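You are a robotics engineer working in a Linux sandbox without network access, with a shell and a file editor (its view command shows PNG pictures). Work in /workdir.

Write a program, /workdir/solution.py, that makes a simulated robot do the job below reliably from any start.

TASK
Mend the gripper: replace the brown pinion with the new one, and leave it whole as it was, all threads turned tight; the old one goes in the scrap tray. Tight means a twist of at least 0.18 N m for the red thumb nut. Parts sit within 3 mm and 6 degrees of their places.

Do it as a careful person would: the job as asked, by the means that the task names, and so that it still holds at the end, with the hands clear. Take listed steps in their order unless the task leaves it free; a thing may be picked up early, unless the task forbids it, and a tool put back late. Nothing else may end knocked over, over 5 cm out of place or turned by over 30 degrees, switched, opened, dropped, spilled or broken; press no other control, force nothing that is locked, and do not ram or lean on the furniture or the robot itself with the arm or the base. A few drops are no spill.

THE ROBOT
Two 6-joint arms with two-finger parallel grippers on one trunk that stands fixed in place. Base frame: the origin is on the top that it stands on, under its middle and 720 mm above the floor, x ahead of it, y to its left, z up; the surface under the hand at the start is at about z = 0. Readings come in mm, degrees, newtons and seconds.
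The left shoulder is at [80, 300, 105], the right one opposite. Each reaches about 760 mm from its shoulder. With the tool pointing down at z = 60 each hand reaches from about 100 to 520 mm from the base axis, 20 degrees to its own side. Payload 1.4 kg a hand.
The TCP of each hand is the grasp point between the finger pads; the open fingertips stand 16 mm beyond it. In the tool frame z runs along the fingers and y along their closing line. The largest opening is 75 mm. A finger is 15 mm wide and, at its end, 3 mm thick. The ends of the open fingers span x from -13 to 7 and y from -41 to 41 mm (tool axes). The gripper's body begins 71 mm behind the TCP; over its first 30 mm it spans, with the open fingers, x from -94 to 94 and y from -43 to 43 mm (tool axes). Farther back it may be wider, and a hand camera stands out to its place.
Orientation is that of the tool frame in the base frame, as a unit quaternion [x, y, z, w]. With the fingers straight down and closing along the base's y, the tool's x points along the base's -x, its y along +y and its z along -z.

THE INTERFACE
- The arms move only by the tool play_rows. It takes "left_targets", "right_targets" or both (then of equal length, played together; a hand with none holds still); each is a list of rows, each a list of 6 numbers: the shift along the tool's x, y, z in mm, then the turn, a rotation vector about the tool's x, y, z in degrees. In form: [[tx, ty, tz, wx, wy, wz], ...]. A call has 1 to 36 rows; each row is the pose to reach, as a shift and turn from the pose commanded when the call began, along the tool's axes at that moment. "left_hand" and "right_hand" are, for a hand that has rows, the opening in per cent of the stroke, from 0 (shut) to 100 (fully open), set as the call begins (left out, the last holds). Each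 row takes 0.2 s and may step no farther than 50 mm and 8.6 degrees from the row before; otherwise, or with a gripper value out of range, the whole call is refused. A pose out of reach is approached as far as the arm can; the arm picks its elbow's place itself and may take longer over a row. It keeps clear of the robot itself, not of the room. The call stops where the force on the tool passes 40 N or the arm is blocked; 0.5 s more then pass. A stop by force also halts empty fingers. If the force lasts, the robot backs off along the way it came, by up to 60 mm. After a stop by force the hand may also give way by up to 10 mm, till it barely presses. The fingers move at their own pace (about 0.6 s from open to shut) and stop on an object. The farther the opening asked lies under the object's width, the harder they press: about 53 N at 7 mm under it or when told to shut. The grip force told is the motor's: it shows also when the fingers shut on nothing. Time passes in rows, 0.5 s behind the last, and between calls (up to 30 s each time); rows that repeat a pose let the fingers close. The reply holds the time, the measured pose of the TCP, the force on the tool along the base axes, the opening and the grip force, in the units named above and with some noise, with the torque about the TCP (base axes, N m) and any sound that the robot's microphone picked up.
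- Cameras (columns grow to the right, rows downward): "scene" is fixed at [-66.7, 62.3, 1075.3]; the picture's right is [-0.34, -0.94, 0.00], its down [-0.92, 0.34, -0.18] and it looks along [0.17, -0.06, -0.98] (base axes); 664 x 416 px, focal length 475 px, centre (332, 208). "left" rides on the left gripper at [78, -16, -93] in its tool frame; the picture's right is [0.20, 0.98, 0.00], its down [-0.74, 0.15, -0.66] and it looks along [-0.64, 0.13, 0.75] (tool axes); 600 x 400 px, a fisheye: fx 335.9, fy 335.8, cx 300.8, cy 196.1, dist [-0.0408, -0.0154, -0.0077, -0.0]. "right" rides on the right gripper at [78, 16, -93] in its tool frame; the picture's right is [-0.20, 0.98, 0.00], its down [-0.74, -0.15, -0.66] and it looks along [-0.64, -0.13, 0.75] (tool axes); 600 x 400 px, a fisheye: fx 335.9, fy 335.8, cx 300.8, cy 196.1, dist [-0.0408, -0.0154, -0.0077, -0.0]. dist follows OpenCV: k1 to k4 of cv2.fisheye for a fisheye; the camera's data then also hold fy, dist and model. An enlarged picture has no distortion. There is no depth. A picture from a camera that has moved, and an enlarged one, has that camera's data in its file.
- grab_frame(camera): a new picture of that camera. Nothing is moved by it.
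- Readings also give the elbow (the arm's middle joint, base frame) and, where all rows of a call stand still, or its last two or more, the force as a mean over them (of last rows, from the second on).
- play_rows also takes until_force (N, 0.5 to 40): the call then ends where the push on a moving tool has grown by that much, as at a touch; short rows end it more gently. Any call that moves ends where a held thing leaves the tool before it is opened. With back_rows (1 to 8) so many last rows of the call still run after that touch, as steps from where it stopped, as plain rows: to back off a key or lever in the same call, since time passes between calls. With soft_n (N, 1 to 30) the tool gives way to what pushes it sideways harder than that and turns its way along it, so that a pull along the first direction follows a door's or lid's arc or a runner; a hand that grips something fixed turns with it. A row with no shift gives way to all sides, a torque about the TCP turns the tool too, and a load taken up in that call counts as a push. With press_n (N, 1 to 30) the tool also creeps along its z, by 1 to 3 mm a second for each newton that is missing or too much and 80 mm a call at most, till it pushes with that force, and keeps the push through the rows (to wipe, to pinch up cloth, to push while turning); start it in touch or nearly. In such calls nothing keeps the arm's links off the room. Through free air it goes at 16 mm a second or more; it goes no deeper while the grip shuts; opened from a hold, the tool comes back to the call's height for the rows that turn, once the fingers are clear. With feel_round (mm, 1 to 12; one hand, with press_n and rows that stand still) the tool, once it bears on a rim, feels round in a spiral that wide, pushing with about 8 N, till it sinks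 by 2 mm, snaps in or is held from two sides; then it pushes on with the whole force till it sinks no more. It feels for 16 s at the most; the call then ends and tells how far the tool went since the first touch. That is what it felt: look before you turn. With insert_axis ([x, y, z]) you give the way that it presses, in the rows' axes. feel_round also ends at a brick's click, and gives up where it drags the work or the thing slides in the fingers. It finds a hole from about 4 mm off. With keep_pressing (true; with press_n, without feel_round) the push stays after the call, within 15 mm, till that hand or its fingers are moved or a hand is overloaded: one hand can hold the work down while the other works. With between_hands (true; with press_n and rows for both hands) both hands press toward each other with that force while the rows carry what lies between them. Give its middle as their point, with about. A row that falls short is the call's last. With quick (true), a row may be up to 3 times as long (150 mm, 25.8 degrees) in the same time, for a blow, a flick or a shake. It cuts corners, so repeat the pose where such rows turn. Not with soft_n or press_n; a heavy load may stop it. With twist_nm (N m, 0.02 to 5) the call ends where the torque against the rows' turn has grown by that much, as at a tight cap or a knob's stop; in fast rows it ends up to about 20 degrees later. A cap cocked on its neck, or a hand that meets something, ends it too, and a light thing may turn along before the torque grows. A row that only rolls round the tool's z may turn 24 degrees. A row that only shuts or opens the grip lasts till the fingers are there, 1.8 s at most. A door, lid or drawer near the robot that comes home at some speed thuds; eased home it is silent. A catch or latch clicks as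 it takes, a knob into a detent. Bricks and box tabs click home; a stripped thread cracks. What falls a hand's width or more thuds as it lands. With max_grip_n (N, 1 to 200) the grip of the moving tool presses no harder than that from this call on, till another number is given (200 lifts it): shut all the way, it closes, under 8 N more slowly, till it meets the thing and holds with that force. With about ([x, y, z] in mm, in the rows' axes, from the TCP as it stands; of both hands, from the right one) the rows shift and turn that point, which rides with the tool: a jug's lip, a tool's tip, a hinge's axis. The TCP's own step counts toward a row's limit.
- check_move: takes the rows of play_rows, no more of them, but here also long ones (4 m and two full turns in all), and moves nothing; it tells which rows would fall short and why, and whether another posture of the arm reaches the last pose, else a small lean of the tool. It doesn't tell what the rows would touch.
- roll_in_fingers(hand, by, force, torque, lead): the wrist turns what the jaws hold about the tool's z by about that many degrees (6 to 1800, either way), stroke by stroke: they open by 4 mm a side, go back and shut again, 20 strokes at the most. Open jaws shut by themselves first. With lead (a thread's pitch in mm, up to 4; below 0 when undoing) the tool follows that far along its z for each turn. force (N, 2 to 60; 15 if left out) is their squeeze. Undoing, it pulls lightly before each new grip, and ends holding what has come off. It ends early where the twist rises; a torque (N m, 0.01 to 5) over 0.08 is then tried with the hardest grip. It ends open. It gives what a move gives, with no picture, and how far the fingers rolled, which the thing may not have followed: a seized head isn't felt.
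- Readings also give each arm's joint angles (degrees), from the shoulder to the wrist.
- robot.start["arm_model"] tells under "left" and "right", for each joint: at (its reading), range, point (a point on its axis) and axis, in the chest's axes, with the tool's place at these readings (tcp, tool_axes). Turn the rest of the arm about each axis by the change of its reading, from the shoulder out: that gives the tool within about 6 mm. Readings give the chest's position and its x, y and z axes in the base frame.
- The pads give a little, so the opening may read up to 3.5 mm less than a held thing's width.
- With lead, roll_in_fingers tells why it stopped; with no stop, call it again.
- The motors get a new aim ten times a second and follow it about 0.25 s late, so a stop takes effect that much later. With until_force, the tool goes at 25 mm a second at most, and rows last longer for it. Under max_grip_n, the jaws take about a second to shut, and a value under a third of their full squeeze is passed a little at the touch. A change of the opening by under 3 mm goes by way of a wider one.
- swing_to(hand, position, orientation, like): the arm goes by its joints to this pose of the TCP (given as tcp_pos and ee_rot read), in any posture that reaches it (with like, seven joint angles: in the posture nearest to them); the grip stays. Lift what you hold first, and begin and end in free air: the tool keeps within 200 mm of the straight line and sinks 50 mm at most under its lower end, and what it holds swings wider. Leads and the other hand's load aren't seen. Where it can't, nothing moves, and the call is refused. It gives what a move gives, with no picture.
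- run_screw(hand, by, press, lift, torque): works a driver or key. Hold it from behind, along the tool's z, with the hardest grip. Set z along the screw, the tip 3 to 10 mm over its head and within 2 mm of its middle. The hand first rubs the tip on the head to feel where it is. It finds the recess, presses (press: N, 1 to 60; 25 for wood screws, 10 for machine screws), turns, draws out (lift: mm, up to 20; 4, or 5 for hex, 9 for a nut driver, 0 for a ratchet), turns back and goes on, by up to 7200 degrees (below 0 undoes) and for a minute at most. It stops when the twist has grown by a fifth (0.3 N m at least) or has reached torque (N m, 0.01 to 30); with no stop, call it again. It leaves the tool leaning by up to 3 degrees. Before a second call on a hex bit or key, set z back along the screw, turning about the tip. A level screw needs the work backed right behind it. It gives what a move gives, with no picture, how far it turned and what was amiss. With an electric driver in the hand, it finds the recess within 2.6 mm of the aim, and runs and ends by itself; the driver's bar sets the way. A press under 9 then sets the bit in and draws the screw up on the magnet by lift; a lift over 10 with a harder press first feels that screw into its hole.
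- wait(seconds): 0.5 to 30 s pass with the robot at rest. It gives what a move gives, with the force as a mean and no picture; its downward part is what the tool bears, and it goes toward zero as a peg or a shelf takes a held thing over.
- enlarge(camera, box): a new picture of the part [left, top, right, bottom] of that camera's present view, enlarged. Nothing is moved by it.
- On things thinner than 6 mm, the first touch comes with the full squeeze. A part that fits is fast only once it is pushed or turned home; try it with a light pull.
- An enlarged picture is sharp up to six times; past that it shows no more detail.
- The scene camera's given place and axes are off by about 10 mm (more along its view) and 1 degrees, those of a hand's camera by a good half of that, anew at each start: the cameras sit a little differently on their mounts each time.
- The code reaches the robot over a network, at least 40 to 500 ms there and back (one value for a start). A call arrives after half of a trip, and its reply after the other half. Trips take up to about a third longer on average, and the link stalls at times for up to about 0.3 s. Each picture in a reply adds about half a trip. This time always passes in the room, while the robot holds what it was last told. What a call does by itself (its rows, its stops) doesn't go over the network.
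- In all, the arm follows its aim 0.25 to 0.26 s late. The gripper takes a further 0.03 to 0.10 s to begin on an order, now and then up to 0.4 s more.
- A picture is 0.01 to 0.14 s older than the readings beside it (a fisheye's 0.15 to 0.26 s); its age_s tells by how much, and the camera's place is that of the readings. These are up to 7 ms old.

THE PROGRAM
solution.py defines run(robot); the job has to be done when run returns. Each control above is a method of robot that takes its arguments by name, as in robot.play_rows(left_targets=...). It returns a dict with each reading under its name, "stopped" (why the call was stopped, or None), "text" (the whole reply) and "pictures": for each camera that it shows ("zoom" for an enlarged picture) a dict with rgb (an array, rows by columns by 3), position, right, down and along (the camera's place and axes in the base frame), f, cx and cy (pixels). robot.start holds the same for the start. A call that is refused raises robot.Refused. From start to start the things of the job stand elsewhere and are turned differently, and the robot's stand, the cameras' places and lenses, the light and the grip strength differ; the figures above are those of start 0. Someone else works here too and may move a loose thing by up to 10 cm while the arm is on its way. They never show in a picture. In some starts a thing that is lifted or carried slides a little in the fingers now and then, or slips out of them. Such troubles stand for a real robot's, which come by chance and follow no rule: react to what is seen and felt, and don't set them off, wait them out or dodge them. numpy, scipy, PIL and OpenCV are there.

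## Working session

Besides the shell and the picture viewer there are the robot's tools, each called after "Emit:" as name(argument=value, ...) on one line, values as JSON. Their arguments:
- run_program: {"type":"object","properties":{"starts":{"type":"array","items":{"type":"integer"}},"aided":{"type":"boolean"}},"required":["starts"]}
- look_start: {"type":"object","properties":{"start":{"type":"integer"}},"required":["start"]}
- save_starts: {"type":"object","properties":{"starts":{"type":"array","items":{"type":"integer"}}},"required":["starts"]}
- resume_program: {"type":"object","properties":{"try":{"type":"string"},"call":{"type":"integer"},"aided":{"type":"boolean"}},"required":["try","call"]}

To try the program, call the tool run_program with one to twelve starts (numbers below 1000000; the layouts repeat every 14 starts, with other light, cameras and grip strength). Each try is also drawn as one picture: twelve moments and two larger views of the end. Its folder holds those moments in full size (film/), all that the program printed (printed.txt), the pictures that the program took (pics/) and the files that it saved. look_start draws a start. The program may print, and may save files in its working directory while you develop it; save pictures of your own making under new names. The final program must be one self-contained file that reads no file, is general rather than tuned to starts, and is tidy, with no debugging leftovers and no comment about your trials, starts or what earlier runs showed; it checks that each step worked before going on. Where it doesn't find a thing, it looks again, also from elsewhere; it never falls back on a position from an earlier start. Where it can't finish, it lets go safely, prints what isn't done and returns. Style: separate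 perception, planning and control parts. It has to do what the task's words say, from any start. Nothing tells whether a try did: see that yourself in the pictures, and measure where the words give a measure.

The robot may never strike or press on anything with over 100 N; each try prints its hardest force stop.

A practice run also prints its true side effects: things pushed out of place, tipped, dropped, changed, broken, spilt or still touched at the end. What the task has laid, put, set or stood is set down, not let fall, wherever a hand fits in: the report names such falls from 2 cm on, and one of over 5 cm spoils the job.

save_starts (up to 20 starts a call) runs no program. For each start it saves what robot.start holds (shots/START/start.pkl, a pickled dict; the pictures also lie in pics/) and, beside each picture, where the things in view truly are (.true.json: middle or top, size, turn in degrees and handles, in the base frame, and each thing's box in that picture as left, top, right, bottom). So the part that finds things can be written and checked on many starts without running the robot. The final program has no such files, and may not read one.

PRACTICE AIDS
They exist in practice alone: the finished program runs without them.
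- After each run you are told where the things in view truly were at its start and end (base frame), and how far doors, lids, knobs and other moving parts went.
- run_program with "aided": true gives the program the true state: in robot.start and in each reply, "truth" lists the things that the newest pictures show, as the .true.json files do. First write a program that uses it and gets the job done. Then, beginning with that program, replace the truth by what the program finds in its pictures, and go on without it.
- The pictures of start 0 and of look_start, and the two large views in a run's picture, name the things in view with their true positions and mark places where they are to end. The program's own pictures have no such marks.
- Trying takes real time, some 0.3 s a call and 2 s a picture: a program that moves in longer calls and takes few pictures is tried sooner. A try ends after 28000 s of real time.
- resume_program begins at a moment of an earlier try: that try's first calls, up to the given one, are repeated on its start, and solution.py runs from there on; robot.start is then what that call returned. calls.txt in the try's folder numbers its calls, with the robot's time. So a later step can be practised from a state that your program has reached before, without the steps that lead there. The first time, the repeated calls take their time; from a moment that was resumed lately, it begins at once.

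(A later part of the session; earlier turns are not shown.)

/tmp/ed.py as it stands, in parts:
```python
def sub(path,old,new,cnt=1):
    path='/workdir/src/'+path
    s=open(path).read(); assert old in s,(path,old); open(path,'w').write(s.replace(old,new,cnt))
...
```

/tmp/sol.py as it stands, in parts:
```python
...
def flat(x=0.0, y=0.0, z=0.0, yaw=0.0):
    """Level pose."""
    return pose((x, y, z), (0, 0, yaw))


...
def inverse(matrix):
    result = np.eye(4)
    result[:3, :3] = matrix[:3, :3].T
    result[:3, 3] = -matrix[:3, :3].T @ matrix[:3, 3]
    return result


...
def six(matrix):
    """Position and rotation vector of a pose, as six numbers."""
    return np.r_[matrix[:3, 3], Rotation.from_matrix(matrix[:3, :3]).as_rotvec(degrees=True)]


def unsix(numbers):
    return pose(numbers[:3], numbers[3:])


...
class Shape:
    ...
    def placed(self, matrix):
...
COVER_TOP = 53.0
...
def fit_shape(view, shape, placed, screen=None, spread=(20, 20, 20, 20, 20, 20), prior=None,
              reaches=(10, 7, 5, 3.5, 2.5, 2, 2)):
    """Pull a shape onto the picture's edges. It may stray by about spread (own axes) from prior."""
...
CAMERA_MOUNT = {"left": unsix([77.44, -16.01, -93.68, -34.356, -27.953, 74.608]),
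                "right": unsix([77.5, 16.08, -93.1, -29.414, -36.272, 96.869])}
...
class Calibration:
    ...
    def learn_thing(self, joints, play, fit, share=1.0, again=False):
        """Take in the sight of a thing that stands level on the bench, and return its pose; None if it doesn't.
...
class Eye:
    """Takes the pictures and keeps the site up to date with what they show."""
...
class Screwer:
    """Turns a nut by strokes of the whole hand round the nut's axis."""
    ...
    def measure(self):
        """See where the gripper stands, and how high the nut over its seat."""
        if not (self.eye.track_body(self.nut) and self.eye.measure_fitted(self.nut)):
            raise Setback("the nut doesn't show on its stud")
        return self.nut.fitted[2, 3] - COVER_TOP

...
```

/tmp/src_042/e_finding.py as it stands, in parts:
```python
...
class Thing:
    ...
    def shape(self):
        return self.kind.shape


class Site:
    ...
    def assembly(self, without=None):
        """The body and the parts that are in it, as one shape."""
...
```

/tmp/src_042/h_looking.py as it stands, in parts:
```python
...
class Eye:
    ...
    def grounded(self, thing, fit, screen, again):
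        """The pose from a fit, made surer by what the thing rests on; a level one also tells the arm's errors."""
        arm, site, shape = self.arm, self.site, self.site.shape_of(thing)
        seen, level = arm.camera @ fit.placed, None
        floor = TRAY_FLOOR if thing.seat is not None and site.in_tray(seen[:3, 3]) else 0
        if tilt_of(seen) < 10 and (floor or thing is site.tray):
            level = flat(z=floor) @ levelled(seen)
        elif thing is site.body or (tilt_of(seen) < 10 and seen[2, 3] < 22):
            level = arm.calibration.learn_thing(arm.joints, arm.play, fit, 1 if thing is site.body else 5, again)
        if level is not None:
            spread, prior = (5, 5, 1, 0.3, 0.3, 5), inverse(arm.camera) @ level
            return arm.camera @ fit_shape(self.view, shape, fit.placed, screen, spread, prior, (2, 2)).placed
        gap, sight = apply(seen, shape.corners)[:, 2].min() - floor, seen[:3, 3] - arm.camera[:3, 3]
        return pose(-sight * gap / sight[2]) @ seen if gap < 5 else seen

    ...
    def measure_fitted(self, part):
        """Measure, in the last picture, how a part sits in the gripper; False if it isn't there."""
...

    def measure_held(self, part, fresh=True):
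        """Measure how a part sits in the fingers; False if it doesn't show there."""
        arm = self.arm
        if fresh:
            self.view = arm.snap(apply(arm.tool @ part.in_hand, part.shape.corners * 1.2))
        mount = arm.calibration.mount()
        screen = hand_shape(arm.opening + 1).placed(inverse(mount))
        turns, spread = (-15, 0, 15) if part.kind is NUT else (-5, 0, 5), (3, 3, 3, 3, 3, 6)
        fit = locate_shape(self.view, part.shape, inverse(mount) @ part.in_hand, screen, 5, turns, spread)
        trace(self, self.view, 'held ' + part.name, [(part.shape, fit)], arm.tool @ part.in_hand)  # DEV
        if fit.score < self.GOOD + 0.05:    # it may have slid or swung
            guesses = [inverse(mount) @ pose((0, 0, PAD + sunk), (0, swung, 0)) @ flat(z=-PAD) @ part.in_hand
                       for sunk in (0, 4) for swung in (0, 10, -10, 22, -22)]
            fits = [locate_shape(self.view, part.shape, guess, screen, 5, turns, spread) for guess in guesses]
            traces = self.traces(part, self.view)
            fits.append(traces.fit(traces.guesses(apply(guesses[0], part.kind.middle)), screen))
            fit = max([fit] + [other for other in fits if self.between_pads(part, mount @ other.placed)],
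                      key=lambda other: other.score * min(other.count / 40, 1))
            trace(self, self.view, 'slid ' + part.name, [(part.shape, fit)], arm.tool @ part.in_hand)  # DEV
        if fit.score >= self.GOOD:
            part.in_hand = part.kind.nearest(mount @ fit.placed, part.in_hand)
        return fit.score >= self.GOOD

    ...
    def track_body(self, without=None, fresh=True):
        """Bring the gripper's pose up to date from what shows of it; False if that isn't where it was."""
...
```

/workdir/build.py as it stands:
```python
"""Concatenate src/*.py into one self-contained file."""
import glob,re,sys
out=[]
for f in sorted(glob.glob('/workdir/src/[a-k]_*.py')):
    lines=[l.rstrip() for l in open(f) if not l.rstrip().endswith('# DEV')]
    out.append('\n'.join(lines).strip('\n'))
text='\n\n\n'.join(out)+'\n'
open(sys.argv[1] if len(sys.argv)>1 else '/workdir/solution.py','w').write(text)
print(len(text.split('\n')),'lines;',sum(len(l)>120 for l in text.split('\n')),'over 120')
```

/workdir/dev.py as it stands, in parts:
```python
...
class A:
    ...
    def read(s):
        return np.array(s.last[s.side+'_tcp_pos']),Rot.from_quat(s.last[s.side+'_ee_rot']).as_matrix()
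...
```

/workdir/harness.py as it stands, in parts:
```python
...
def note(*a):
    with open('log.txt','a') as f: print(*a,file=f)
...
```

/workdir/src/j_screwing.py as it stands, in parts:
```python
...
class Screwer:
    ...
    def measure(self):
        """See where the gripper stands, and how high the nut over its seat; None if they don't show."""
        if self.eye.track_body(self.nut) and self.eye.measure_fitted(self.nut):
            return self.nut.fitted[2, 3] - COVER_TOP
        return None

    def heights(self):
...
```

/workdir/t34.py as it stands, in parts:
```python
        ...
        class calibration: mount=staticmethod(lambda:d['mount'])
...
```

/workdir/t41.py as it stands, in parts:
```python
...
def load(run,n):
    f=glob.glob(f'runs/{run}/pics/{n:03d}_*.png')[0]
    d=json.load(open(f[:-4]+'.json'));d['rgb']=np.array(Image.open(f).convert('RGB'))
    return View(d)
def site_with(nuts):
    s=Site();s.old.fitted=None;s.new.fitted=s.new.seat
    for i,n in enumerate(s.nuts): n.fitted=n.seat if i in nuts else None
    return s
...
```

```bash
cd /workdir && cat src/k_job.py && cat t41.py && grep -n "def assembly" -A25 src/*.py && grep -n "def learn_thing" -A40 src/*.py && grep -n "def fit_shape" -A60 src/*.py
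```

```text
from j_screwing import *  # DEV
from harness import checkpoint  # DEV


# =============================================================================
# The job
# =============================================================================

class Job:
    PATIENCE = 8    # setbacks that one step may have

    def __init__(self, robot):
        self.robot, self.site = robot, Site()
        self.handlers = {}
        self.main = self.handler = None     # the hand that does the work, and the one that is out now
        self.scrapper = None                # the hand that reaches the tray
        self.laid_out = False               # whether the new pinion has been seen to

    # ---- getting ready

    def hand(self, side):
        """One side's handler; the first time, it surveys its side of the bench."""
        if side not in self.handlers:
            self.handlers[side] = Handler(Arm(self.robot, side), self.site)
            self.handlers[side].survey()
            self.site.map_bench(self.handlers[side].sights, self.site.DOUBT if self.main else 0)
        return self.handlers[side]

    def remap(self):
        self.site.bare[:] = False
        self.site.map_bench(self.main.sights)
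        self.site.find_leaflet()
        for handler in self.handlers.values():
            self.site.map_bench(handler.sights, self.site.DOUBT)

    def other_side(self):
        return "left" if self.handler.arm.side == "right" else "right"

    def turn_to(self, side, thing=None):
        """Go on with the hand of that side; if it is to work, it learns its errors on the thing first."""
        if self.handler is not None and self.handler.arm.side != side:
            self.handler.retire()
        self.handler = self.hand(side)
        if thing is not None and not self.handler.calibrated:
            self.handler.calibrate(thing)

    def locate(self, thing):
        """Find a thing in the surveys of one side or both, or else by a search."""
        site = self.site
        thing.pose = site.spot(thing, self.handler.sights)
        if thing.pose is None:
            side = self.handler.arm.side
            if self.other_side() not in self.handlers:
                self.turn_to(self.other_side())
                self.turn_to(side)
            thing.pose = site.spot(thing, self.handlers[self.other_side()].sights)
        if thing.pose is None:
            self.handler.search(thing)

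    def prepare(self, body):
        """Find the things, choose the hand and learn its errors."""
        site = self.site
        if self.main is None:
            self.turn_to("right")
            self.locate(body)
            if body.pose[1, 3] > 0:
                self.turn_to("left")
                found = site.spot(body, self.handler.sights)
                body.pose = body.pose if found is None else found
            self.main = self.scrapper = self.handler
            self.remap()
        self.turn_to(self.main.arm.side, body)
        site.home = body.pose
        self.remap()
        for thing in (site.tray, site.new):
            self.locate(thing)
        self.remap()

    def make_room(self, body):
        """Shift the whole gripper a little if the hand couldn't turn round its nuts."""
        for _ in range(2):
            if self.main.planner.better_place() is not None:
                self.main.shift_body(self.main.planner.better_place)
        body.done = True

    # ---- the parts

    def fetch(self, part, wanted=None):
        """Pick a loose part up: with the hand that is out, else with the other one."""
        try:
            self.handler.pick_up(part, wanted)
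        except OutOfReach:
            self.turn_to(self.other_side(), part)
            self.handler.pick_up(part)

    def park(self, part):
        self.handler.put_down(part, shared=self.handler is not self.main)

    def lay_out(self, part):
        """While the bench is still clear, move a part that the hand can't take from above to where it can."""
        main = self.main
        if part.in_hand is None and main.planner.usual_grip(part, main.choose_grip(part), main.HOVER) is None:
            self.fetch(part)
        if part.in_hand is not None:
            self.park(part)
        self.laid_out = True

    def remove(self, part):
        site = self.site
        if part.fitted is not None:
            self.turn_to(self.main.arm.side)
            if part.kind is NUT:
                Screwer(self.main, part).unscrew()
            else:
                self.main.pull_out(part)
        if part is not site.old:
            return self.park(part)
        if part.in_hand is None and not site.in_tray(part.pose[:3, 3], -12):
            self.turn_to(self.scrapper.arm.side, part)
            self.fetch(part)
        if part.in_hand is not None:
            try:
                self.handler.scrap(part)
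            except OutOfReach:
                self.handler.put_down(part, shared=True)
                self.turn_to(self.other_side(), part)
                self.scrapper = self.handler
                return
        part.done = True

    def replace(self, part):
        main = self.main
        if part.in_hand is None:
            self.turn_to(main.arm.side)
        if part.fitted is not None and part.kind is JAW:
            main.find_again(part)
        if part.pose is not None:
            self.fetch(part, main.choose_grip(part))
        elif part.fitted is not None and part.kind is NUT:
            return Screwer(main, part).resume()
        elif part.fitted is not None and not main.sits_right(part):
            main.pull_out(part)
        if part.in_hand is not None:
            if self.handler is not main or part.tries > 1 or not main.holds_well(part):
                return self.park(part)      # to be taken afresh
            if part.kind is NUT:
                return Screwer(main, part).start()
            main.fit_in(part)
        part.done = True

    def whole(self):
        return all(part.fitted is not None for part in (self.site.cover, *self.site.nuts))

    def displaced(self):
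        home, body = self.site.home, self.site.body.pose
        return home is not None and (distance(home, body) > 32 or abs(yaw_of(inverse(home) @ body)) > 18)

    def put_back(self, body):
        """Stand the gripper where it stood before."""
        self.turn_to(self.main.arm.side)
        home = self.site.home
        self.main.shift_body(lambda: home)
        if distance(home, body.pose) > 20:
            raise Setback("the gripper isn't back in its place")
        self.site.home = None

    # ---- the order of work

    def steps_left(self):
        """What is still to do, in order: a description, a function and the thing to call it with."""
        site, steps = self.site, []
        if site.tray.pose is None or (site.new.pose is None and not site.body.done):
            steps.append(("find the gripper, the new pinion and the tray", self.prepare, site.body))
        if not site.body.done:
            steps.append(("make room round the gripper", self.make_room, site.body))
        if not self.laid_out:
            steps.append((f"lay the {site.new.name} ready", self.lay_out, site.new))
        if not site.old.done:
            steps += [(f"take out the {part.name}", self.remove, part) for part in (*site.nuts, site.cover, *site.jaws)
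                      if part.pose is None]
            steps.append((f"take the {site.old.name} to the tray", self.remove, site.old))
        steps += [(f"put in the {part.name}", self.replace, part)
                  for part in (site.new, *site.jaws[::-1], site.cover, *site.nuts[::-1]) if not part.done]
        strays = [part for part in site.strays() if part is not site.old or not site.in_tray(part.pose[:3, 3], -12)]
        if site.held is None:
            steps[:0] = [(f"pick up the {part.name}, which lies astray", self.fetch, part) for part in strays]
        elif steps[0][2] is not site.held:
            steps.insert(0, (f"put down the {site.held.name}", self.park, site.held))
        if not steps and self.displaced():
            steps.append(("put the gripper back in its place", self.put_back, site.body))
        return steps

    def recover(self, thing):
        """Get the hand clear after a setback, and see again where the thing in work is."""
        site = self.site
        if self.handler is None:
            return
        self.handler.get_clear()
        if thing is site.body and self.handler.calibrated:
            self.handler.find_body()
        elif thing is not site.body and thing.in_hand is None:
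            if not self.handler.calibrated:
                self.turn_to(self.main.arm.side)
            self.handler.find_again(thing)
            if thing.kind is NUT and self.whole():
                self.make_room(site.body)

    def work(self):
        """Do step after step; a step that fails, or leads nowhere, is tried again a few times."""
        tries, troubled, last_trouble = {}, None, "it led nowhere"
        while steps := self.steps_left():
            description, action, thing = troubled or steps[0]
            checkpoint(self, description)  # DEV
            tries[thing, action] = tries.get((thing, action), 0) + 1
            if tries[thing, action] > 2 * self.PATIENCE:
                raise Setback(f"could not {description}: {last_trouble}")
            try:
                if troubled:
                    self.recover(thing)
                    troubled = None
                else:
                    action(thing)
            except (Setback, self.robot.Refused, np.linalg.LinAlgError) as trouble:
                note('!! setback', description, '|', trouble, '|', tstr(self.robot.truth, None))  # DEV
                print(f"A setback while trying to {description}: {trouble}.")
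                troubled, last_trouble = (description, action, thing), trouble

    def wind_up(self):
        """Put down what is still held, stand the gripper back if it is whole, and take the hand out of the way."""
        def empty_hand():
            if self.site.held:
                self.handler.put_down(self.site.held)

        def stand_back():
            if self.whole() and self.displaced():
                try:
                    self.put_back(self.site.body)
                finally:
                    self.handler.get_clear()

        for attempt in (self.handler.get_clear, empty_hand, stand_back, lambda: self.handler.go_aloft()):
            try:
                attempt()
            except (Setback, self.robot.Refused, np.linalg.LinAlgError):
                pass


def run(robot):
    job = Job(robot)
    try:
        job.work()
        print("The gripper is mended, and the brown pinion is in the scrap tray.")
    except Exception as trouble:
        import traceback; note(traceback.format_exc())  # DEV
        print(f"Stopped: {trouble}.")
        print("Not done:", "; ".join(description for description, _, _ in job.steps_left()))
    if job.handler is not None:
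        job.wind_up()
"offline: fit the body in saved pictures of a built run"
from harness import *
from tools import *
from k_job import *
import json,glob
from PIL import Image
def load(run,n):
    f=glob.glob(f'runs/{run}/pics/{n:03d}_*.png')[0]
    d=json.load(open(f[:-4]+'.json'));d['rgb']=np.array(Image.open(f).convert('RGB'))
    return View(d)
def site_with(nuts):
    s=Site();s.old.fitted=None;s.new.fitted=s.new.seat
    for i,n in enumerate(s.nuts): n.fitted=n.seat if i in nuts else None
    return s
if __name__=='__main__':
    run=sys.argv[1];x,y,yaw=map(float,sys.argv[2].split(','));nuts=[int(c) for c in sys.argv[3]];w=float(sys.argv[4])
    s=site_with(nuts);shape=s.assembly();ims=[]
    for n in map(int,sys.argv[5:]):
        v=load(run,n);screen=hand_shape(w).placed(inverse(CAMERA_MOUNT['right']))
        g=inverse(v.given)@flat(x,y,0,yaw)
        fits=[locate_shape(v,shape,g@pose((0,0,dz),(rx,ry,0)),screen,25,range(-12,13,4),(12,12,12,4,4,8)) for dz in (-8,0,8) for rx,ry in ((0,0),(4,0),(-4,0),(0,4),(0,-4))]
        f=max(fits,key=lambda f:f.score)
        f2=identify(v,BODY,shape,f.placed,screen,14,(-10,-5,0,5,10),(8,8,5,2,2,8))
        print(n,'s%.2f n%d'%(f.score,f.count),six(v.given@f.placed),'again s%.2f'%f2.score,np.round(sorted([q.score for q in fits])[::-1][:8],2))
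        im=overlay(v,[(shape,f.placed)],screen,gain=1.2);k=400/max(im.shape[:2]);ims.append(cv2.resize(im,None,fx=k,fy=k,interpolation=cv2.INTER_AREA))
    sheet(ims,'/tmp/m.png',3)
src/e_finding.py:135:    def assembly(self, without=None):
src/e_finding.py-136-        """The body and the parts that are in it, as one shape."""
src/e_finding.py-137-        shape = self.body.shape
src/e_finding.py-138-        for part in self.parts:
src/e_finding.py-139-            if part.fitted is not None and part is not without:
src/e_finding.py-140-                shape = shape + part.shape.placed(part.fitted)
src/e_finding.py-141-                shape.play = 0.9
src/e_finding.py-142-        return shape
src/e_finding.py-143-
src/e_finding.py-144-    def shape_of(self, thing):
src/e_finding.py-145-        return self.assembly() if thing is self.body else thing.shape
src/e_finding.py-146-
src/e_finding.py-147-    def pose_of(self, thing):
src/e_finding.py-148-        return thing.pose if thing.fitted is None else self.body.pose @ thing.fitted
src/e_finding.py-149-
src/e_finding.py-150-    def in_tray(self, points, margin=0.0):
src/e_finding.py-151-        """Which points lie over the tray."""
src/e_finding.py-152-        if self.tray.pose is None:
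src/e_finding.py-153-            return np.zeros(np.shape(points)[:-1], bool)
src/e_finding.py-154-        offsets = np.abs(apply(inverse(self.tray.pose), points)[..., :2])
src/e_finding.py-155-        return (offsets < TRAY.shape.corners.max(0)[:2] + margin).all(-1)
src/e_finding.py-156-
src/e_finding.py-157-    def strays(self):
src/e_finding.py-158-        """The loose parts that don't stand upright on the bench, the topmost first."""
src/e_finding.py-159-        loose = [part for part in self.parts if part.pose is not None and not part.done]
src/e_finding.py-160-        return sorted((part for part in loose if tilt_of(part.pose) > 10 or part.pose[2, 3] > 3),
src/d_kinematics.py:143:    def learn_thing(self, joints, play, fit, share=1.0, again=False):
src/d_kinematics.py-144-        """Take in the sight of a thing that stands level on the bench, and return its pose; None if it doesn't.
src/d_kinematics.py-145-
src/d_kinematics.py-146-        With again, the thing is the one seen last and has not been touched since.
src/d_kinematics.py-147-        """
src/d_kinematics.py-148-        if not again:
src/d_kinematics.py-149-            seen = self.tool(joints, play) @ self.mount() @ fit.placed
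src/d_kinematics.py-150-            self.state[self.THING] = seen[0, 3], seen[1, 3], yaw_of(seen)
src/d_kinematics.py-151-            self.covariance[self.THING, :] = self.covariance[:, self.THING] = 0
src/d_kinematics.py-152-            self.covariance[self.THING, self.THING] = np.eye(3) * 30 ** 2
src/d_kinematics.py-153-            self.covariance += self.drift
src/d_kinematics.py-154-
src/d_kinematics.py-155-        def mismatch(state):
src/d_kinematics.py-156-            x, y, yaw = state[self.THING]
src/d_kinematics.py-157-            camera = self.tool(joints, play, state) @ self.mount(state)
src/d_kinematics.py-158-            return six(inverse(fit.placed) @ inverse(camera) @ flat(x, y, 0, yaw))
src/d_kinematics.py-159-
src/d_kinematics.py-160-        if not self._learn(mismatch, self._softened(fit.information, share)):
src/d_kinematics.py-161-            return self.learn_thing(joints, play, fit, share) if again else None
src/d_kinematics.py-162-        x, y, yaw = self.state[self.THING]
src/d_kinematics.py-163-        return flat(x, y, 0, yaw)
src/d_kinematics.py-164-
src/d_kinematics.py-165-    def height_doubt(self, joints):
src/d_kinematics.py-166-        """The standard deviation of the tool's height over the bench."""
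src/d_kinematics.py-167-        slope = np.array([self.tool(joints, 0, self.state + row * 0.01)[2, 3] for row in np.eye(len(self.state))])
src/d_kinematics.py-168-        slope = (slope - self.tool(joints)[2, 3]) / 0.01
src/d_kinematics.py-169-        return float(np.sqrt(slope @ self.covariance @ slope))
src/c_view.py:183:def fit_shape(view, shape, placed, screen=None, spread=(20, 20, 20, 20, 20, 20), prior=None,
src/c_view.py-184-              reaches=(10, 7, 5, 3.5, 2.5, 2, 2)):
src/c_view.py-185-    """Pull a shape onto the picture's edges. It may stray by about spread (own axes) from prior."""
src/c_view.py-186-    prior = placed if prior is None else prior
src/c_view.py-187-    stiffness = np.diag(1 / np.asarray(spread, float) ** 2)
src/c_view.py-188-    nudges = [unsix(row * 0.01) for row in np.eye(6)]
src/c_view.py-189-    score, count, information = 0.0, 0, np.zeros((6, 6))
src/c_view.py-190-    for reach in reaches:
src/c_view.py-191-        points, tangents = visible_edges(view, shape, placed, screen)
src/c_view.py-192-        count = len(points)
src/c_view.py-193-        if count < 8:
src/c_view.py-194-            return Fit(placed, 0.0, count, np.zeros((6, 6)))
src/c_view.py-195-        for _ in range(2):
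src/c_view.py-196-            pixels, normals = edge_normals(view, placed, points, tangents)
src/c_view.py-197-            offset, trust = edge_pull(view, pixels, normals, reach, 2.0 if reach > 6 else 1.2)
src/c_view.py-198-            jacobian = np.stack([((view.project(apply(placed @ nudge, points)) - pixels) * normals).sum(1)
src/c_view.py-199-                                 for nudge in nudges], axis=1) / 0.01
src/c_view.py-200-            stray, step = six(inverse(prior) @ placed), np.zeros(6)
src/c_view.py-201-            for _ in range(4):
src/c_view.py-202-                weight = trust / (1 + ((offset - jacobian @ step) / (0.3 * reach)) ** 2) / (0.75 * reach) ** 2
src/c_view.py-203-                information = jacobian.T @ (jacobian * weight[:, None])
src/c_view.py-204-                step = np.linalg.solve(information + stiffness, jacobian.T @ (weight * offset) - stiffness @ stray)
src/c_view.py-205-            placed = placed @ unsix(step)
src/c_view.py-206-        score = float(trust.mean())
src/c_view.py-207-    loose = shape.play * view.focal[0] / np.median(np.linalg.norm(apply(placed, points), axis=1))
src/c_view.py-208-    if loose > reaches[-1]:
src/c_view.py-209-        score = float(edge_pull(view, pixels, normals, loose, 1.2)[1].mean())
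src/c_view.py-210-    return Fit(placed, score, count, information)
src/c_view.py-211-
src/c_view.py-212-
src/c_view.py-213-def search_shape(view, shape, placed, screen, span, yaws, most=4):
src/c_view.py-214-    """The likeliest poses of a shape within span of placed, in its own xy plane, at the given turns."""
src/c_view.py-215-    pixel = np.linalg.norm(apply(placed, shape.corners.mean(0))) / view.focal[0]
src/c_view.py-216-    step = max(span / 11, 3 * pixel)
src/c_view.py-217-    marks = np.arange(-np.ceil(span / step), np.ceil(span / step) + 1) * step
src/c_view.py-218-    shifts = np.stack(np.meshgrid(marks, marks, [0.0]), -1).reshape(-1, 3)
src/c_view.py-219-    maps = view.edge_maps(int(np.clip(round(0.5 * step / pixel), 2, 9)))
src/c_view.py-220-    found = []
src/c_view.py-221-    for yaw in yaws:
src/c_view.py-222-        turned = placed @ flat(yaw=yaw)
src/c_view.py-223-        points, tangents = visible_edges(view, shape, turned, screen)
src/c_view.py-224-        if len(points) < 8:
src/c_view.py-225-            continue
src/c_view.py-226-        every = len(points) // 200 + 1
src/c_view.py-227-        points, tangents = points[::every], tangents[::every]
src/c_view.py-228-        normals = edge_normals(view, turned, points, tangents)[1]
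src/c_view.py-229-        direction = np.round(np.arctan2(normals[:, 1], normals[:, 0]) * 8 / np.pi).astype(int) % 8
src/c_view.py-230-        pixels = view.project(apply(turned, points) + (shifts @ placed[:3, :3].T)[:, None])
src/c_view.py-231-        columns, rows = np.clip(np.round(pixels).astype(int), 0, view.size - 1).transpose(2, 0, 1)
src/c_view.py-232-        scores = (maps[rows, columns, direction] * view.contains(pixels)).mean(1)
src/c_view.py-233-        grid = scores.reshape(len(marks), -1).astype(np.float32)
src/c_view.py-234-        peaks = np.flatnonzero(grid == cv2.dilate(grid, np.ones((3, 3), np.uint8)))
src/c_view.py-235-        found += [(scores[i], *shifts[i, :2], yaw) for i in peaks[np.argsort(-scores[peaks])[:most]]]
src/c_view.py-236-    return [placed @ flat(x, y, 0, yaw) for _, x, y, yaw in sorted(found, reverse=True)[:most]]
src/c_view.py-237-
src/c_view.py-238-
src/c_view.py-239-def locate_shape(view, shape, placed, screen=None, span=6.0, yaws=(0,), spread=(8, 8, 3, 2, 2, 8)):
src/c_view.py-240-    """Search for a shape round a pose, and fit it."""
src/c_view.py-241-    fits = [fit_shape(view, shape, guess, screen, spread)
src/c_view.py-242-            for guess in [placed] + search_shape(view, shape, placed, screen, span, yaws)]
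src/c_view.py-243-    return max(fits, key=lambda fit: fit.score * min(fit.count / 30, 1))
```

```bash
cd /workdir && cat > /tmp/e3.py <<'EOF'
import sys; sys.path.insert(0,'/tmp')
from ed import sub
sub('e_finding.py','''    def assembly(self, without=None):
        """The body and the parts that are in it, as one shape."""''','''    def assembly(self, *without):
        """The body and the parts that are in it, as one shape."""''')
sub('e_finding.py','if part.fitted is not None and part is not without:\n                shape = shape + part.shape.placed(part.fitted)','if part.fitted is not None and part not in without:\n                shape = shape + part.shape.placed(part.fitted)')
sub('h_looking.py','''            level = arm.calibration.learn_thing(arm.joints, arm.play, fit, 1 if thing is site.body else 5, again)
''','''            share = 1 if thing is site.body and not site.cover.done else 5
            level = arm.calibration.learn_thing(arm.joints, arm.play, fit, share, again)
''')
sub('h_looking.py','''    def measure_held(self, part, fresh=True):
''','''    def realign_cover(self, nut):
        """Tell anew, from the last picture, where the cover lies within its play: a turning nut drags it."""
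        site, view, cover = self.site, self.view, self.site.cover
        body, fitted, rest = inverse(self.arm.camera) @ site.body.pose, cover.fitted, site.assembly(cover, nut)
        screen = self.screen(site.body) + nut.shape.placed(body @ nut.fitted)
        spread, reaches = (2, 2, 1, 0.4, 0.4, 2), (7, 5, 3.5, 2.5, 2, 2)
        before = fit_shape(view, site.assembly(nut), body, screen, spread, reaches=(2,))
        top = fit_shape(view, cover.shape, body @ fitted, screen + rest.placed(body), (2,) * 6, reaches=reaches)
        below = fit_shape(view, rest, top.placed @ inverse(cover.seat), screen + cover.shape.placed(top.placed),
                          (1, 1, 0.05, 0.03, 0.03, 1), reaches=reaches)
        off = six(inverse(below.placed @ cover.seat) @ top.placed)
        cover.fitted = cover.seat @ flat(*off[:2], 0, off[5])
        after = fit_shape(view, site.assembly(nut), below.placed, screen, spread, reaches=reaches[2:])
        note('   realign top %.2f before %.2f after %.2f' % (top.score, before.score, after.score), off)  # DEV
        if top.score > 0.7 and after.score > before.score and np.abs(off[[0, 1, 5]]).max() < 1.5:
            site.body.pose = self.arm.camera @ after.placed
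        else:
            cover.fitted = fitted

    def measure_held(self, part, fresh=True):
''')
sub('j_screwing.py','''        if self.eye.track_body(self.nut) and self.eye.measure_fitted(self.nut):
            return self.nut.fitted[2, 3] - COVER_TOP
        return None
''','''        if not self.eye.track_body(self.nut):
            return None
        if self.site.cover.done:
            self.eye.realign_cover(self.nut)
        return self.nut.fitted[2, 3] - COVER_TOP if self.eye.measure_fitted(self.nut) else None
''')
EOF
python /tmp/e3.py; grep -n "assembly(" src/*.py; grep -n "class Part" -A25 src/*.py | head -60; grep -n "class Thing" -A25 src/*.py | head -40; cat /tmp/ed.py; cat harness.py | head -80; ls runs | tail -5; ls runs/043_start180 | head
```

```text
src/e_finding.py:135:    def assembly(self, *without):
src/e_finding.py:145:        return self.assembly() if thing is self.body else thing.shape
src/e_finding.py:165:        return [(self.assembly(without) if thing is self.body else thing.shape).placed(thing.pose)
src/h_looking.py:152:        body, fitted, rest = inverse(self.arm.camera) @ site.body.pose, cover.fitted, site.assembly(cover, nut)
src/h_looking.py:155:        before = fit_shape(view, site.assembly(nut), body, screen, spread, reaches=(2,))
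src/h_looking.py:161:        after = fit_shape(view, site.assembly(nut), below.placed, screen, spread, reaches=reaches[2:])
src/h_looking.py:199:        arm, body, shape = self.arm, self.site.body, self.site.assembly(without)
src/i_handling.py:429:        clear = max(catches[0] + 18, self.site.assembly().corners[:, 2].max() + 8 - seat[2, 3])
src/e_finding.py:92:class Thing:
src/e_finding.py-93-    """A thing of the job and what is known of it. A part has a seat in the gripper's frame."""
src/e_finding.py-94-
src/e_finding.py-95-    def __init__(self, name, kind, seat=None, seated=True):
src/e_finding.py-96-        self.name, self.kind, self.seat = name, kind, seat
src/e_finding.py-97-        self.fitted = seat if seated else None      # in the gripper's frame, while it is in there
src/e_finding.py-98-        self.in_hand = None                         # in the tool frame, while it is held
src/e_finding.py-99-        self.pose = None                            # in the base frame, while it stands by itself
src/e_finding.py-100-        self.width = kind.width                     # between the fingers, as it was last gripped
src/e_finding.py-101-        self.grip = next(iter(kind.grips), None)    # with which it goes into the gripper, or comes out
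src/e_finding.py-102-        self.tries = 0                              # to put it in, since it was last gripped
src/e_finding.py-103-        self.twist = 0.0                            # with which it has been turned tight
src/e_finding.py-104-        self.done = False
src/e_finding.py-105-
src/e_finding.py-106-    @property
src/e_finding.py-107-    def shape(self):
src/e_finding.py-108-        return self.kind.shape
src/e_finding.py-109-
src/e_finding.py-110-
src/e_finding.py-111-class Site:
src/e_finding.py-112-    """The things of the job, and a map of what the hand has to keep clear of."""
src/e_finding.py-113-
src/e_finding.py-114-    CELL, ORIGIN, CELLS = 5.0, np.array([-400.0, -1000.0]), (260, 400)
src/e_finding.py-115-    DOUBT = 25.0        # how far off an arm may see things before it is calibrated
src/e_finding.py-116-    STEEPEST = 1.9      # whatever isn't known may rise this steeply from the edge of the bare bench
src/e_finding.py-117-
def sub(path,old,new,cnt=1):
    path='/workdir/src/'+path
    s=open(path).read(); assert old in s,(path,old); open(path,'w').write(s.replace(old,new,cnt))
def between(path,a,b,new):
    path='/workdir/src/'+path
    s=open(path).read(); i=s.index(a); j=s.index(b,i) if b else len(s); open(path,'w').write(s[:i]+new+s[j:])
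import os; os.environ["OPENBLAS_NUM_THREADS"]="1"
import sys,pickle,time
sys.path.insert(0,'/workdir/src')
import numpy as np
np.set_printoptions(precision=2,suppress=True,linewidth=200)
def note(*a):
    with open('log.txt','a') as f: print(*a,file=f)
class Rec:
    """records every call (for offline study) and counts them"""
    def __init__(s,robot,n=0): s._r=robot;s.start=robot.start;s.Refused=robot.Refused;s.n=n;s.last=robot.start;s.truth=robot.start.get('truth');s.seen={}
    def __getattr__(s,k):
        if k.startswith('_'): raise AttributeError(k)
        f=getattr(s._r,k)
        def g(**a):
            s.n+=1
            r=f(**a);s.last=r if 'time' in r else s.last
            if 'truth' in r: s.truth=r['truth']
            ex=[x for x in r['text'].split('\n') if not x.startswith(('stops so far','left_','right_','chest','left joints','right joints','time:','taken')) and 'of its own' not in x]
            if ex or r.get('stopped'): note('   #%d'%s.n,k,r.get('stopped'),ex)
            with open('calls.pkl','ab') as fh: pickle.dump((s.n,k,a,{x:y for x,y in r.items() if x!='pictures'}),fh)
            return r
        return g
    def __getstate__(s): return {'n':s.n}
    def __setstate__(s,d): s.__dict__.update(d)
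def thing(truth,name): return [t for t in truth if t['name']==name]
def tstr(truth,names=('gripper body','red thumb nut')):
    return '; '.join("%s %.0f,%.0f,%.0f y%.0f%s"%(t['name'].split()[-1][:4],*t['centre'],t['yaw'],' t%s'%t['tilt'] if t['tilt'] else '') for t in truth or [] if (t['name'] in names if names else 'centre' in t and t['name']!='leaflet'))
def save(name,obj): pickle.dump(obj,open(name+'.pkl','wb'))
def keep(view,**k):
    view._slopes={};view._edge_maps={}
    with open('views.pkl','ab') as fh: pickle.dump(dict(view=view,**k),fh)
def readall(p):
    out=[]
    with open(p,'rb') as f:
        while True:
            try:
                out.append(pickle.load(f))
                if isinstance(out[-1],dict) and 'view' in out[-1]: out[-1]["view"].forget()
            except EOFError: return out
T0=time.time()
def trace(eye,view,label,items=(),expected=None,**k):
    from a_geometry import six,inverse
    a=eye.arm
    for shape,fit in items:
        note('  #%d %s s%.2f n%d'%(a.robot.n,label,fit.score,fit.count),'' if expected is None else six(inverse(expected)@a.camera@fit.placed))
    import copy;v=copy.copy(view);v.forget()
    if 'sight' in k: k={}
    with open('views.pkl','ab') as fh: pickle.dump(dict(view=v,kind=label,n=a.robot.n,items=[(s,f.placed) for s,f in items],camera=a.camera,mount=a.calibration.mount(),w=a.opening,side=a.side,joints=a.joints,truth=a.robot.truth),fh)
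def checkpoint(job,label):
    r=job.robot
    note('== #%d t%.0f real%.0f cpu%.0f mem%.0f'%(r.n,r.last.get('time',0),time.time()-T0,time.process_time(),__import__('resource').getrusage(0).ru_maxrss/1e3),label,'|',tstr(r.truth,None))
    for s in [s for h in job.handlers.values() for s in h.sights]: s.view.forget()
    for h in job.handlers.values():
        if hasattr(h.eye,'view'): h.eye.view.forget()
    with open('st%d.pkl'%r.n,'wb') as fh: KindPickler(fh).dump(job)
KINDS=('BODY','TRAY','NUT','COVER','JAW','NEW_PINION','OLD_PINION')
class KindPickler(pickle.Pickler):
    def persistent_id(s,o):
        import b_parts
        if isinstance(o,b_parts.Kind): return [k for k in KINDS if getattr(b_parts,k) is o][0]
        if isinstance(o,Rec): return ('robot',o.n)
def restore_job(robot,path):
    import b_parts
    rec=Rec(robot)
    class U(pickle.Unpickler):
        def persistent_load(s,k):
            if isinstance(k,tuple): rec.n=k[1];return rec
            return getattr(b_parts,k)
    return U(open('/workdir/runs/'+path,'rb')).load()
import cv2 as _cv2; _cv2.setNumThreads(1)
def start_number(): return int(os.getcwd().rsplit('start',1)[1])
def inject(plan):
    """practice only: open the fingers on the way. plan: {(part name, 'out'|'in'): (share of the way, lift, turn about tool x, about tool y)}"""
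    import k_job as K
    plain=K.Handler.travel
    def travel(self,goal,opening=None):
        part,arm=self.site.held,self.arm
        key=(part.name,'in' if self.site.old.done else 'out') if part else None
        if key not in plan or goal is None: return plain(self,goal,opening)
        share,lift,rx,ry=plan.pop(key)
043_start184
043_start185
043_start190
043_start191
043_start192
calls.txt
film
film.png
pics
printed.txt
solution.py
```

```bash
cd /workdir && cat > t53.py <<'EOF'
from t41 import *
import types,h_looking
h_looking.note=print; h_looking.trace=lambda *a,**k:None
cases=[('043_start182',928,[229.27,-195.39,-14.15,2.81,-1.08,-3.87],'right',[0,1],1),('043_start182',931,[233.34,-197.16,-11.1,-1.95,-0.38,-4.42],'right',[0,1],1),
('043_start179',749,[203.42,213.32,-2.79,1.91,-2.22,-98.28],'left',None,-1),('043_start179',1155,[210.59,217.07,-2.55,2.03,-2.72,-86.93],'left',None,-1)]
for run,n,p,side,nuts,sx in cases:
    s=site_with([0,1]);nut=[q for q in s.nuts if q.seat[0,3]*sx>0][0]
    if nuts is None: [q for q in s.nuts if q is not nut][0].fitted=None
    v=load(run,n);s.body.pose=unsix(p);s.cover.done=True
    arm=types.SimpleNamespace(camera=v.given,tool=v.given@inverse(CAMERA_MOUNT[side]),opening=42,snap=lambda *a:v)
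    eye=Eye(arm,s);h=types.SimpleNamespace(arm=arm,eye=eye,site=s)
    t0=time.time()
    print(run,n,'height',Screwer(h,nut).measure(),six(s.body.pose),'%.1fs'%(time.time()-t0))
    s.cover.done=False;s.cover.fitted=s.cover.seat;s.body.pose=unsix(p);nut.fitted=nut.seat
    print('   old height',Screwer(h,nut).measure(),six(s.body.pose))
EOF
python t53.py; python build.py; cp solution.py /tmp/sol.py && python /tmp/unused.py; awk 'length>120' solution.py; wc -l solution.py
```

```text
   realign top 0.62 before 0.68 after 0.63 [ 0.12 -0.15 -0.01 -0.    0.   -0.05]
043_start182 928 height None [ 229.24 -195.34  -14.15    2.86   -1.05   -3.86] 1.4s
   old height None [ 229.24 -195.34  -14.15    2.86   -1.05   -3.86]
   realign top 0.81 before 0.66 after 0.75 [-0.12 -0.72  0.01 -0.    0.   -0.06]
043_start182 931 height -0.21565121336490733 [ 233.39 -196.58  -10.98   -1.85   -0.38   -4.21] 0.9s
   old height 0.10719542858004161 [ 233.33 -197.18  -11.05   -1.88   -0.4    -4.39]
   realign top 0.90 before 0.74 after 0.78 [ 0.31 -0.31 -0.    0.    0.    0.37]
043_start179 749 height 0.1826933106678439 [203.52 213.73  -2.66   1.98  -1.86 -98.54] 1.0s
   old height 1.3385200940943207 [203.42 213.39  -2.8    2.01  -2.13 -98.24]
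   realign top 0.88 before 0.65 after 0.75 [-0.25 -0.67  0.    0.    0.   -0.  ]
043_start179 1155 height 0.30093099001032897 [210.32 217.32  -1.99   1.67  -2.06 -86.83] 0.9s
   old height 1.7651215119089727 [210.63 217.12  -2.63   2.15  -2.6  -86.86]
2968 lines; 0 over 120
def __add__
undefined set()
2967 solution.py
```

```bash
cd /workdir && grep -n "def gap_to" -A5 src/f_arm.py; grep -n "def hover" -A22 src/g_planning.py; cp solution.py /tmp/solution_044.py; rm -rf /tmp/src_044; cp -r src /tmp/src_044; python -c "
import ast,sys;ast.parse(open('solution.py').read());import importlib.util as u;s=u.spec_from_file_location('s','solution.py');m=u.module_from_spec(s);s.loader.exec_module(m);print('ok',m.run)"; grep -n "note(\|trace(\|DEV\|tstr" solution.py; nproc
```

```text
82:    def gap_to(self, target):
83-        return float(np.linalg.norm(target[:3, 3] - self.tool[:3, 3]))
84-
85-    def snap(self, points=None):
86-        """A picture from the hand's camera: whole, or enlarged round the given points."""
87-        if points is None:
61:    def hover(self, tool, gap):
62-        """Joint readings for the tool backed off along its own axis."""
63-        backed = tool @ flat(z=-gap)
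64-        return self.raised(backed, backed[2, 3])
65-
66-    def route(self, goal, opening):
67-        """Joint readings that lead straight up, across by the lowest way that is clear, and down to the goal's."""
68-        arm, held = self.arm, self.site.held
69-        points = hand_points(opening)
70-        if held:
71-            points = np.vstack([points, apply(held.in_hand, held.shape.outline())])
72-        ends = arm.tool, arm.calibration.tool(goal)
73-        layer = np.maximum(self.obstacles(), JAW_HEIGHT if distance(*ends) > 40 else 1)
74-        best, least = [goal], np.inf
75-        for extra in (0, 10, 20, 35, 50, 70, 95, 125, 160, 200):
76-            height = min(end[2, 3] for end in ends) + extra
77-            up, down = (self.raised(end, height) if end[2, 3] < height - 1 else joints
78-                        for end, joints in zip(ends, (arm.joints, goal)))
79-            for radius in (np.inf, 240, 180):
80-                drawn = [self.raised(end, max(height, end[2, 3]), radius) for end in ends
81-                         if self.chain.radius(end[:3, 3]) > radius]
82-                stops = [up, *drawn, down]
83-                if any(joints is None for joints in stops):
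ok <function run at 0x7f6d8f10a200>
2
```

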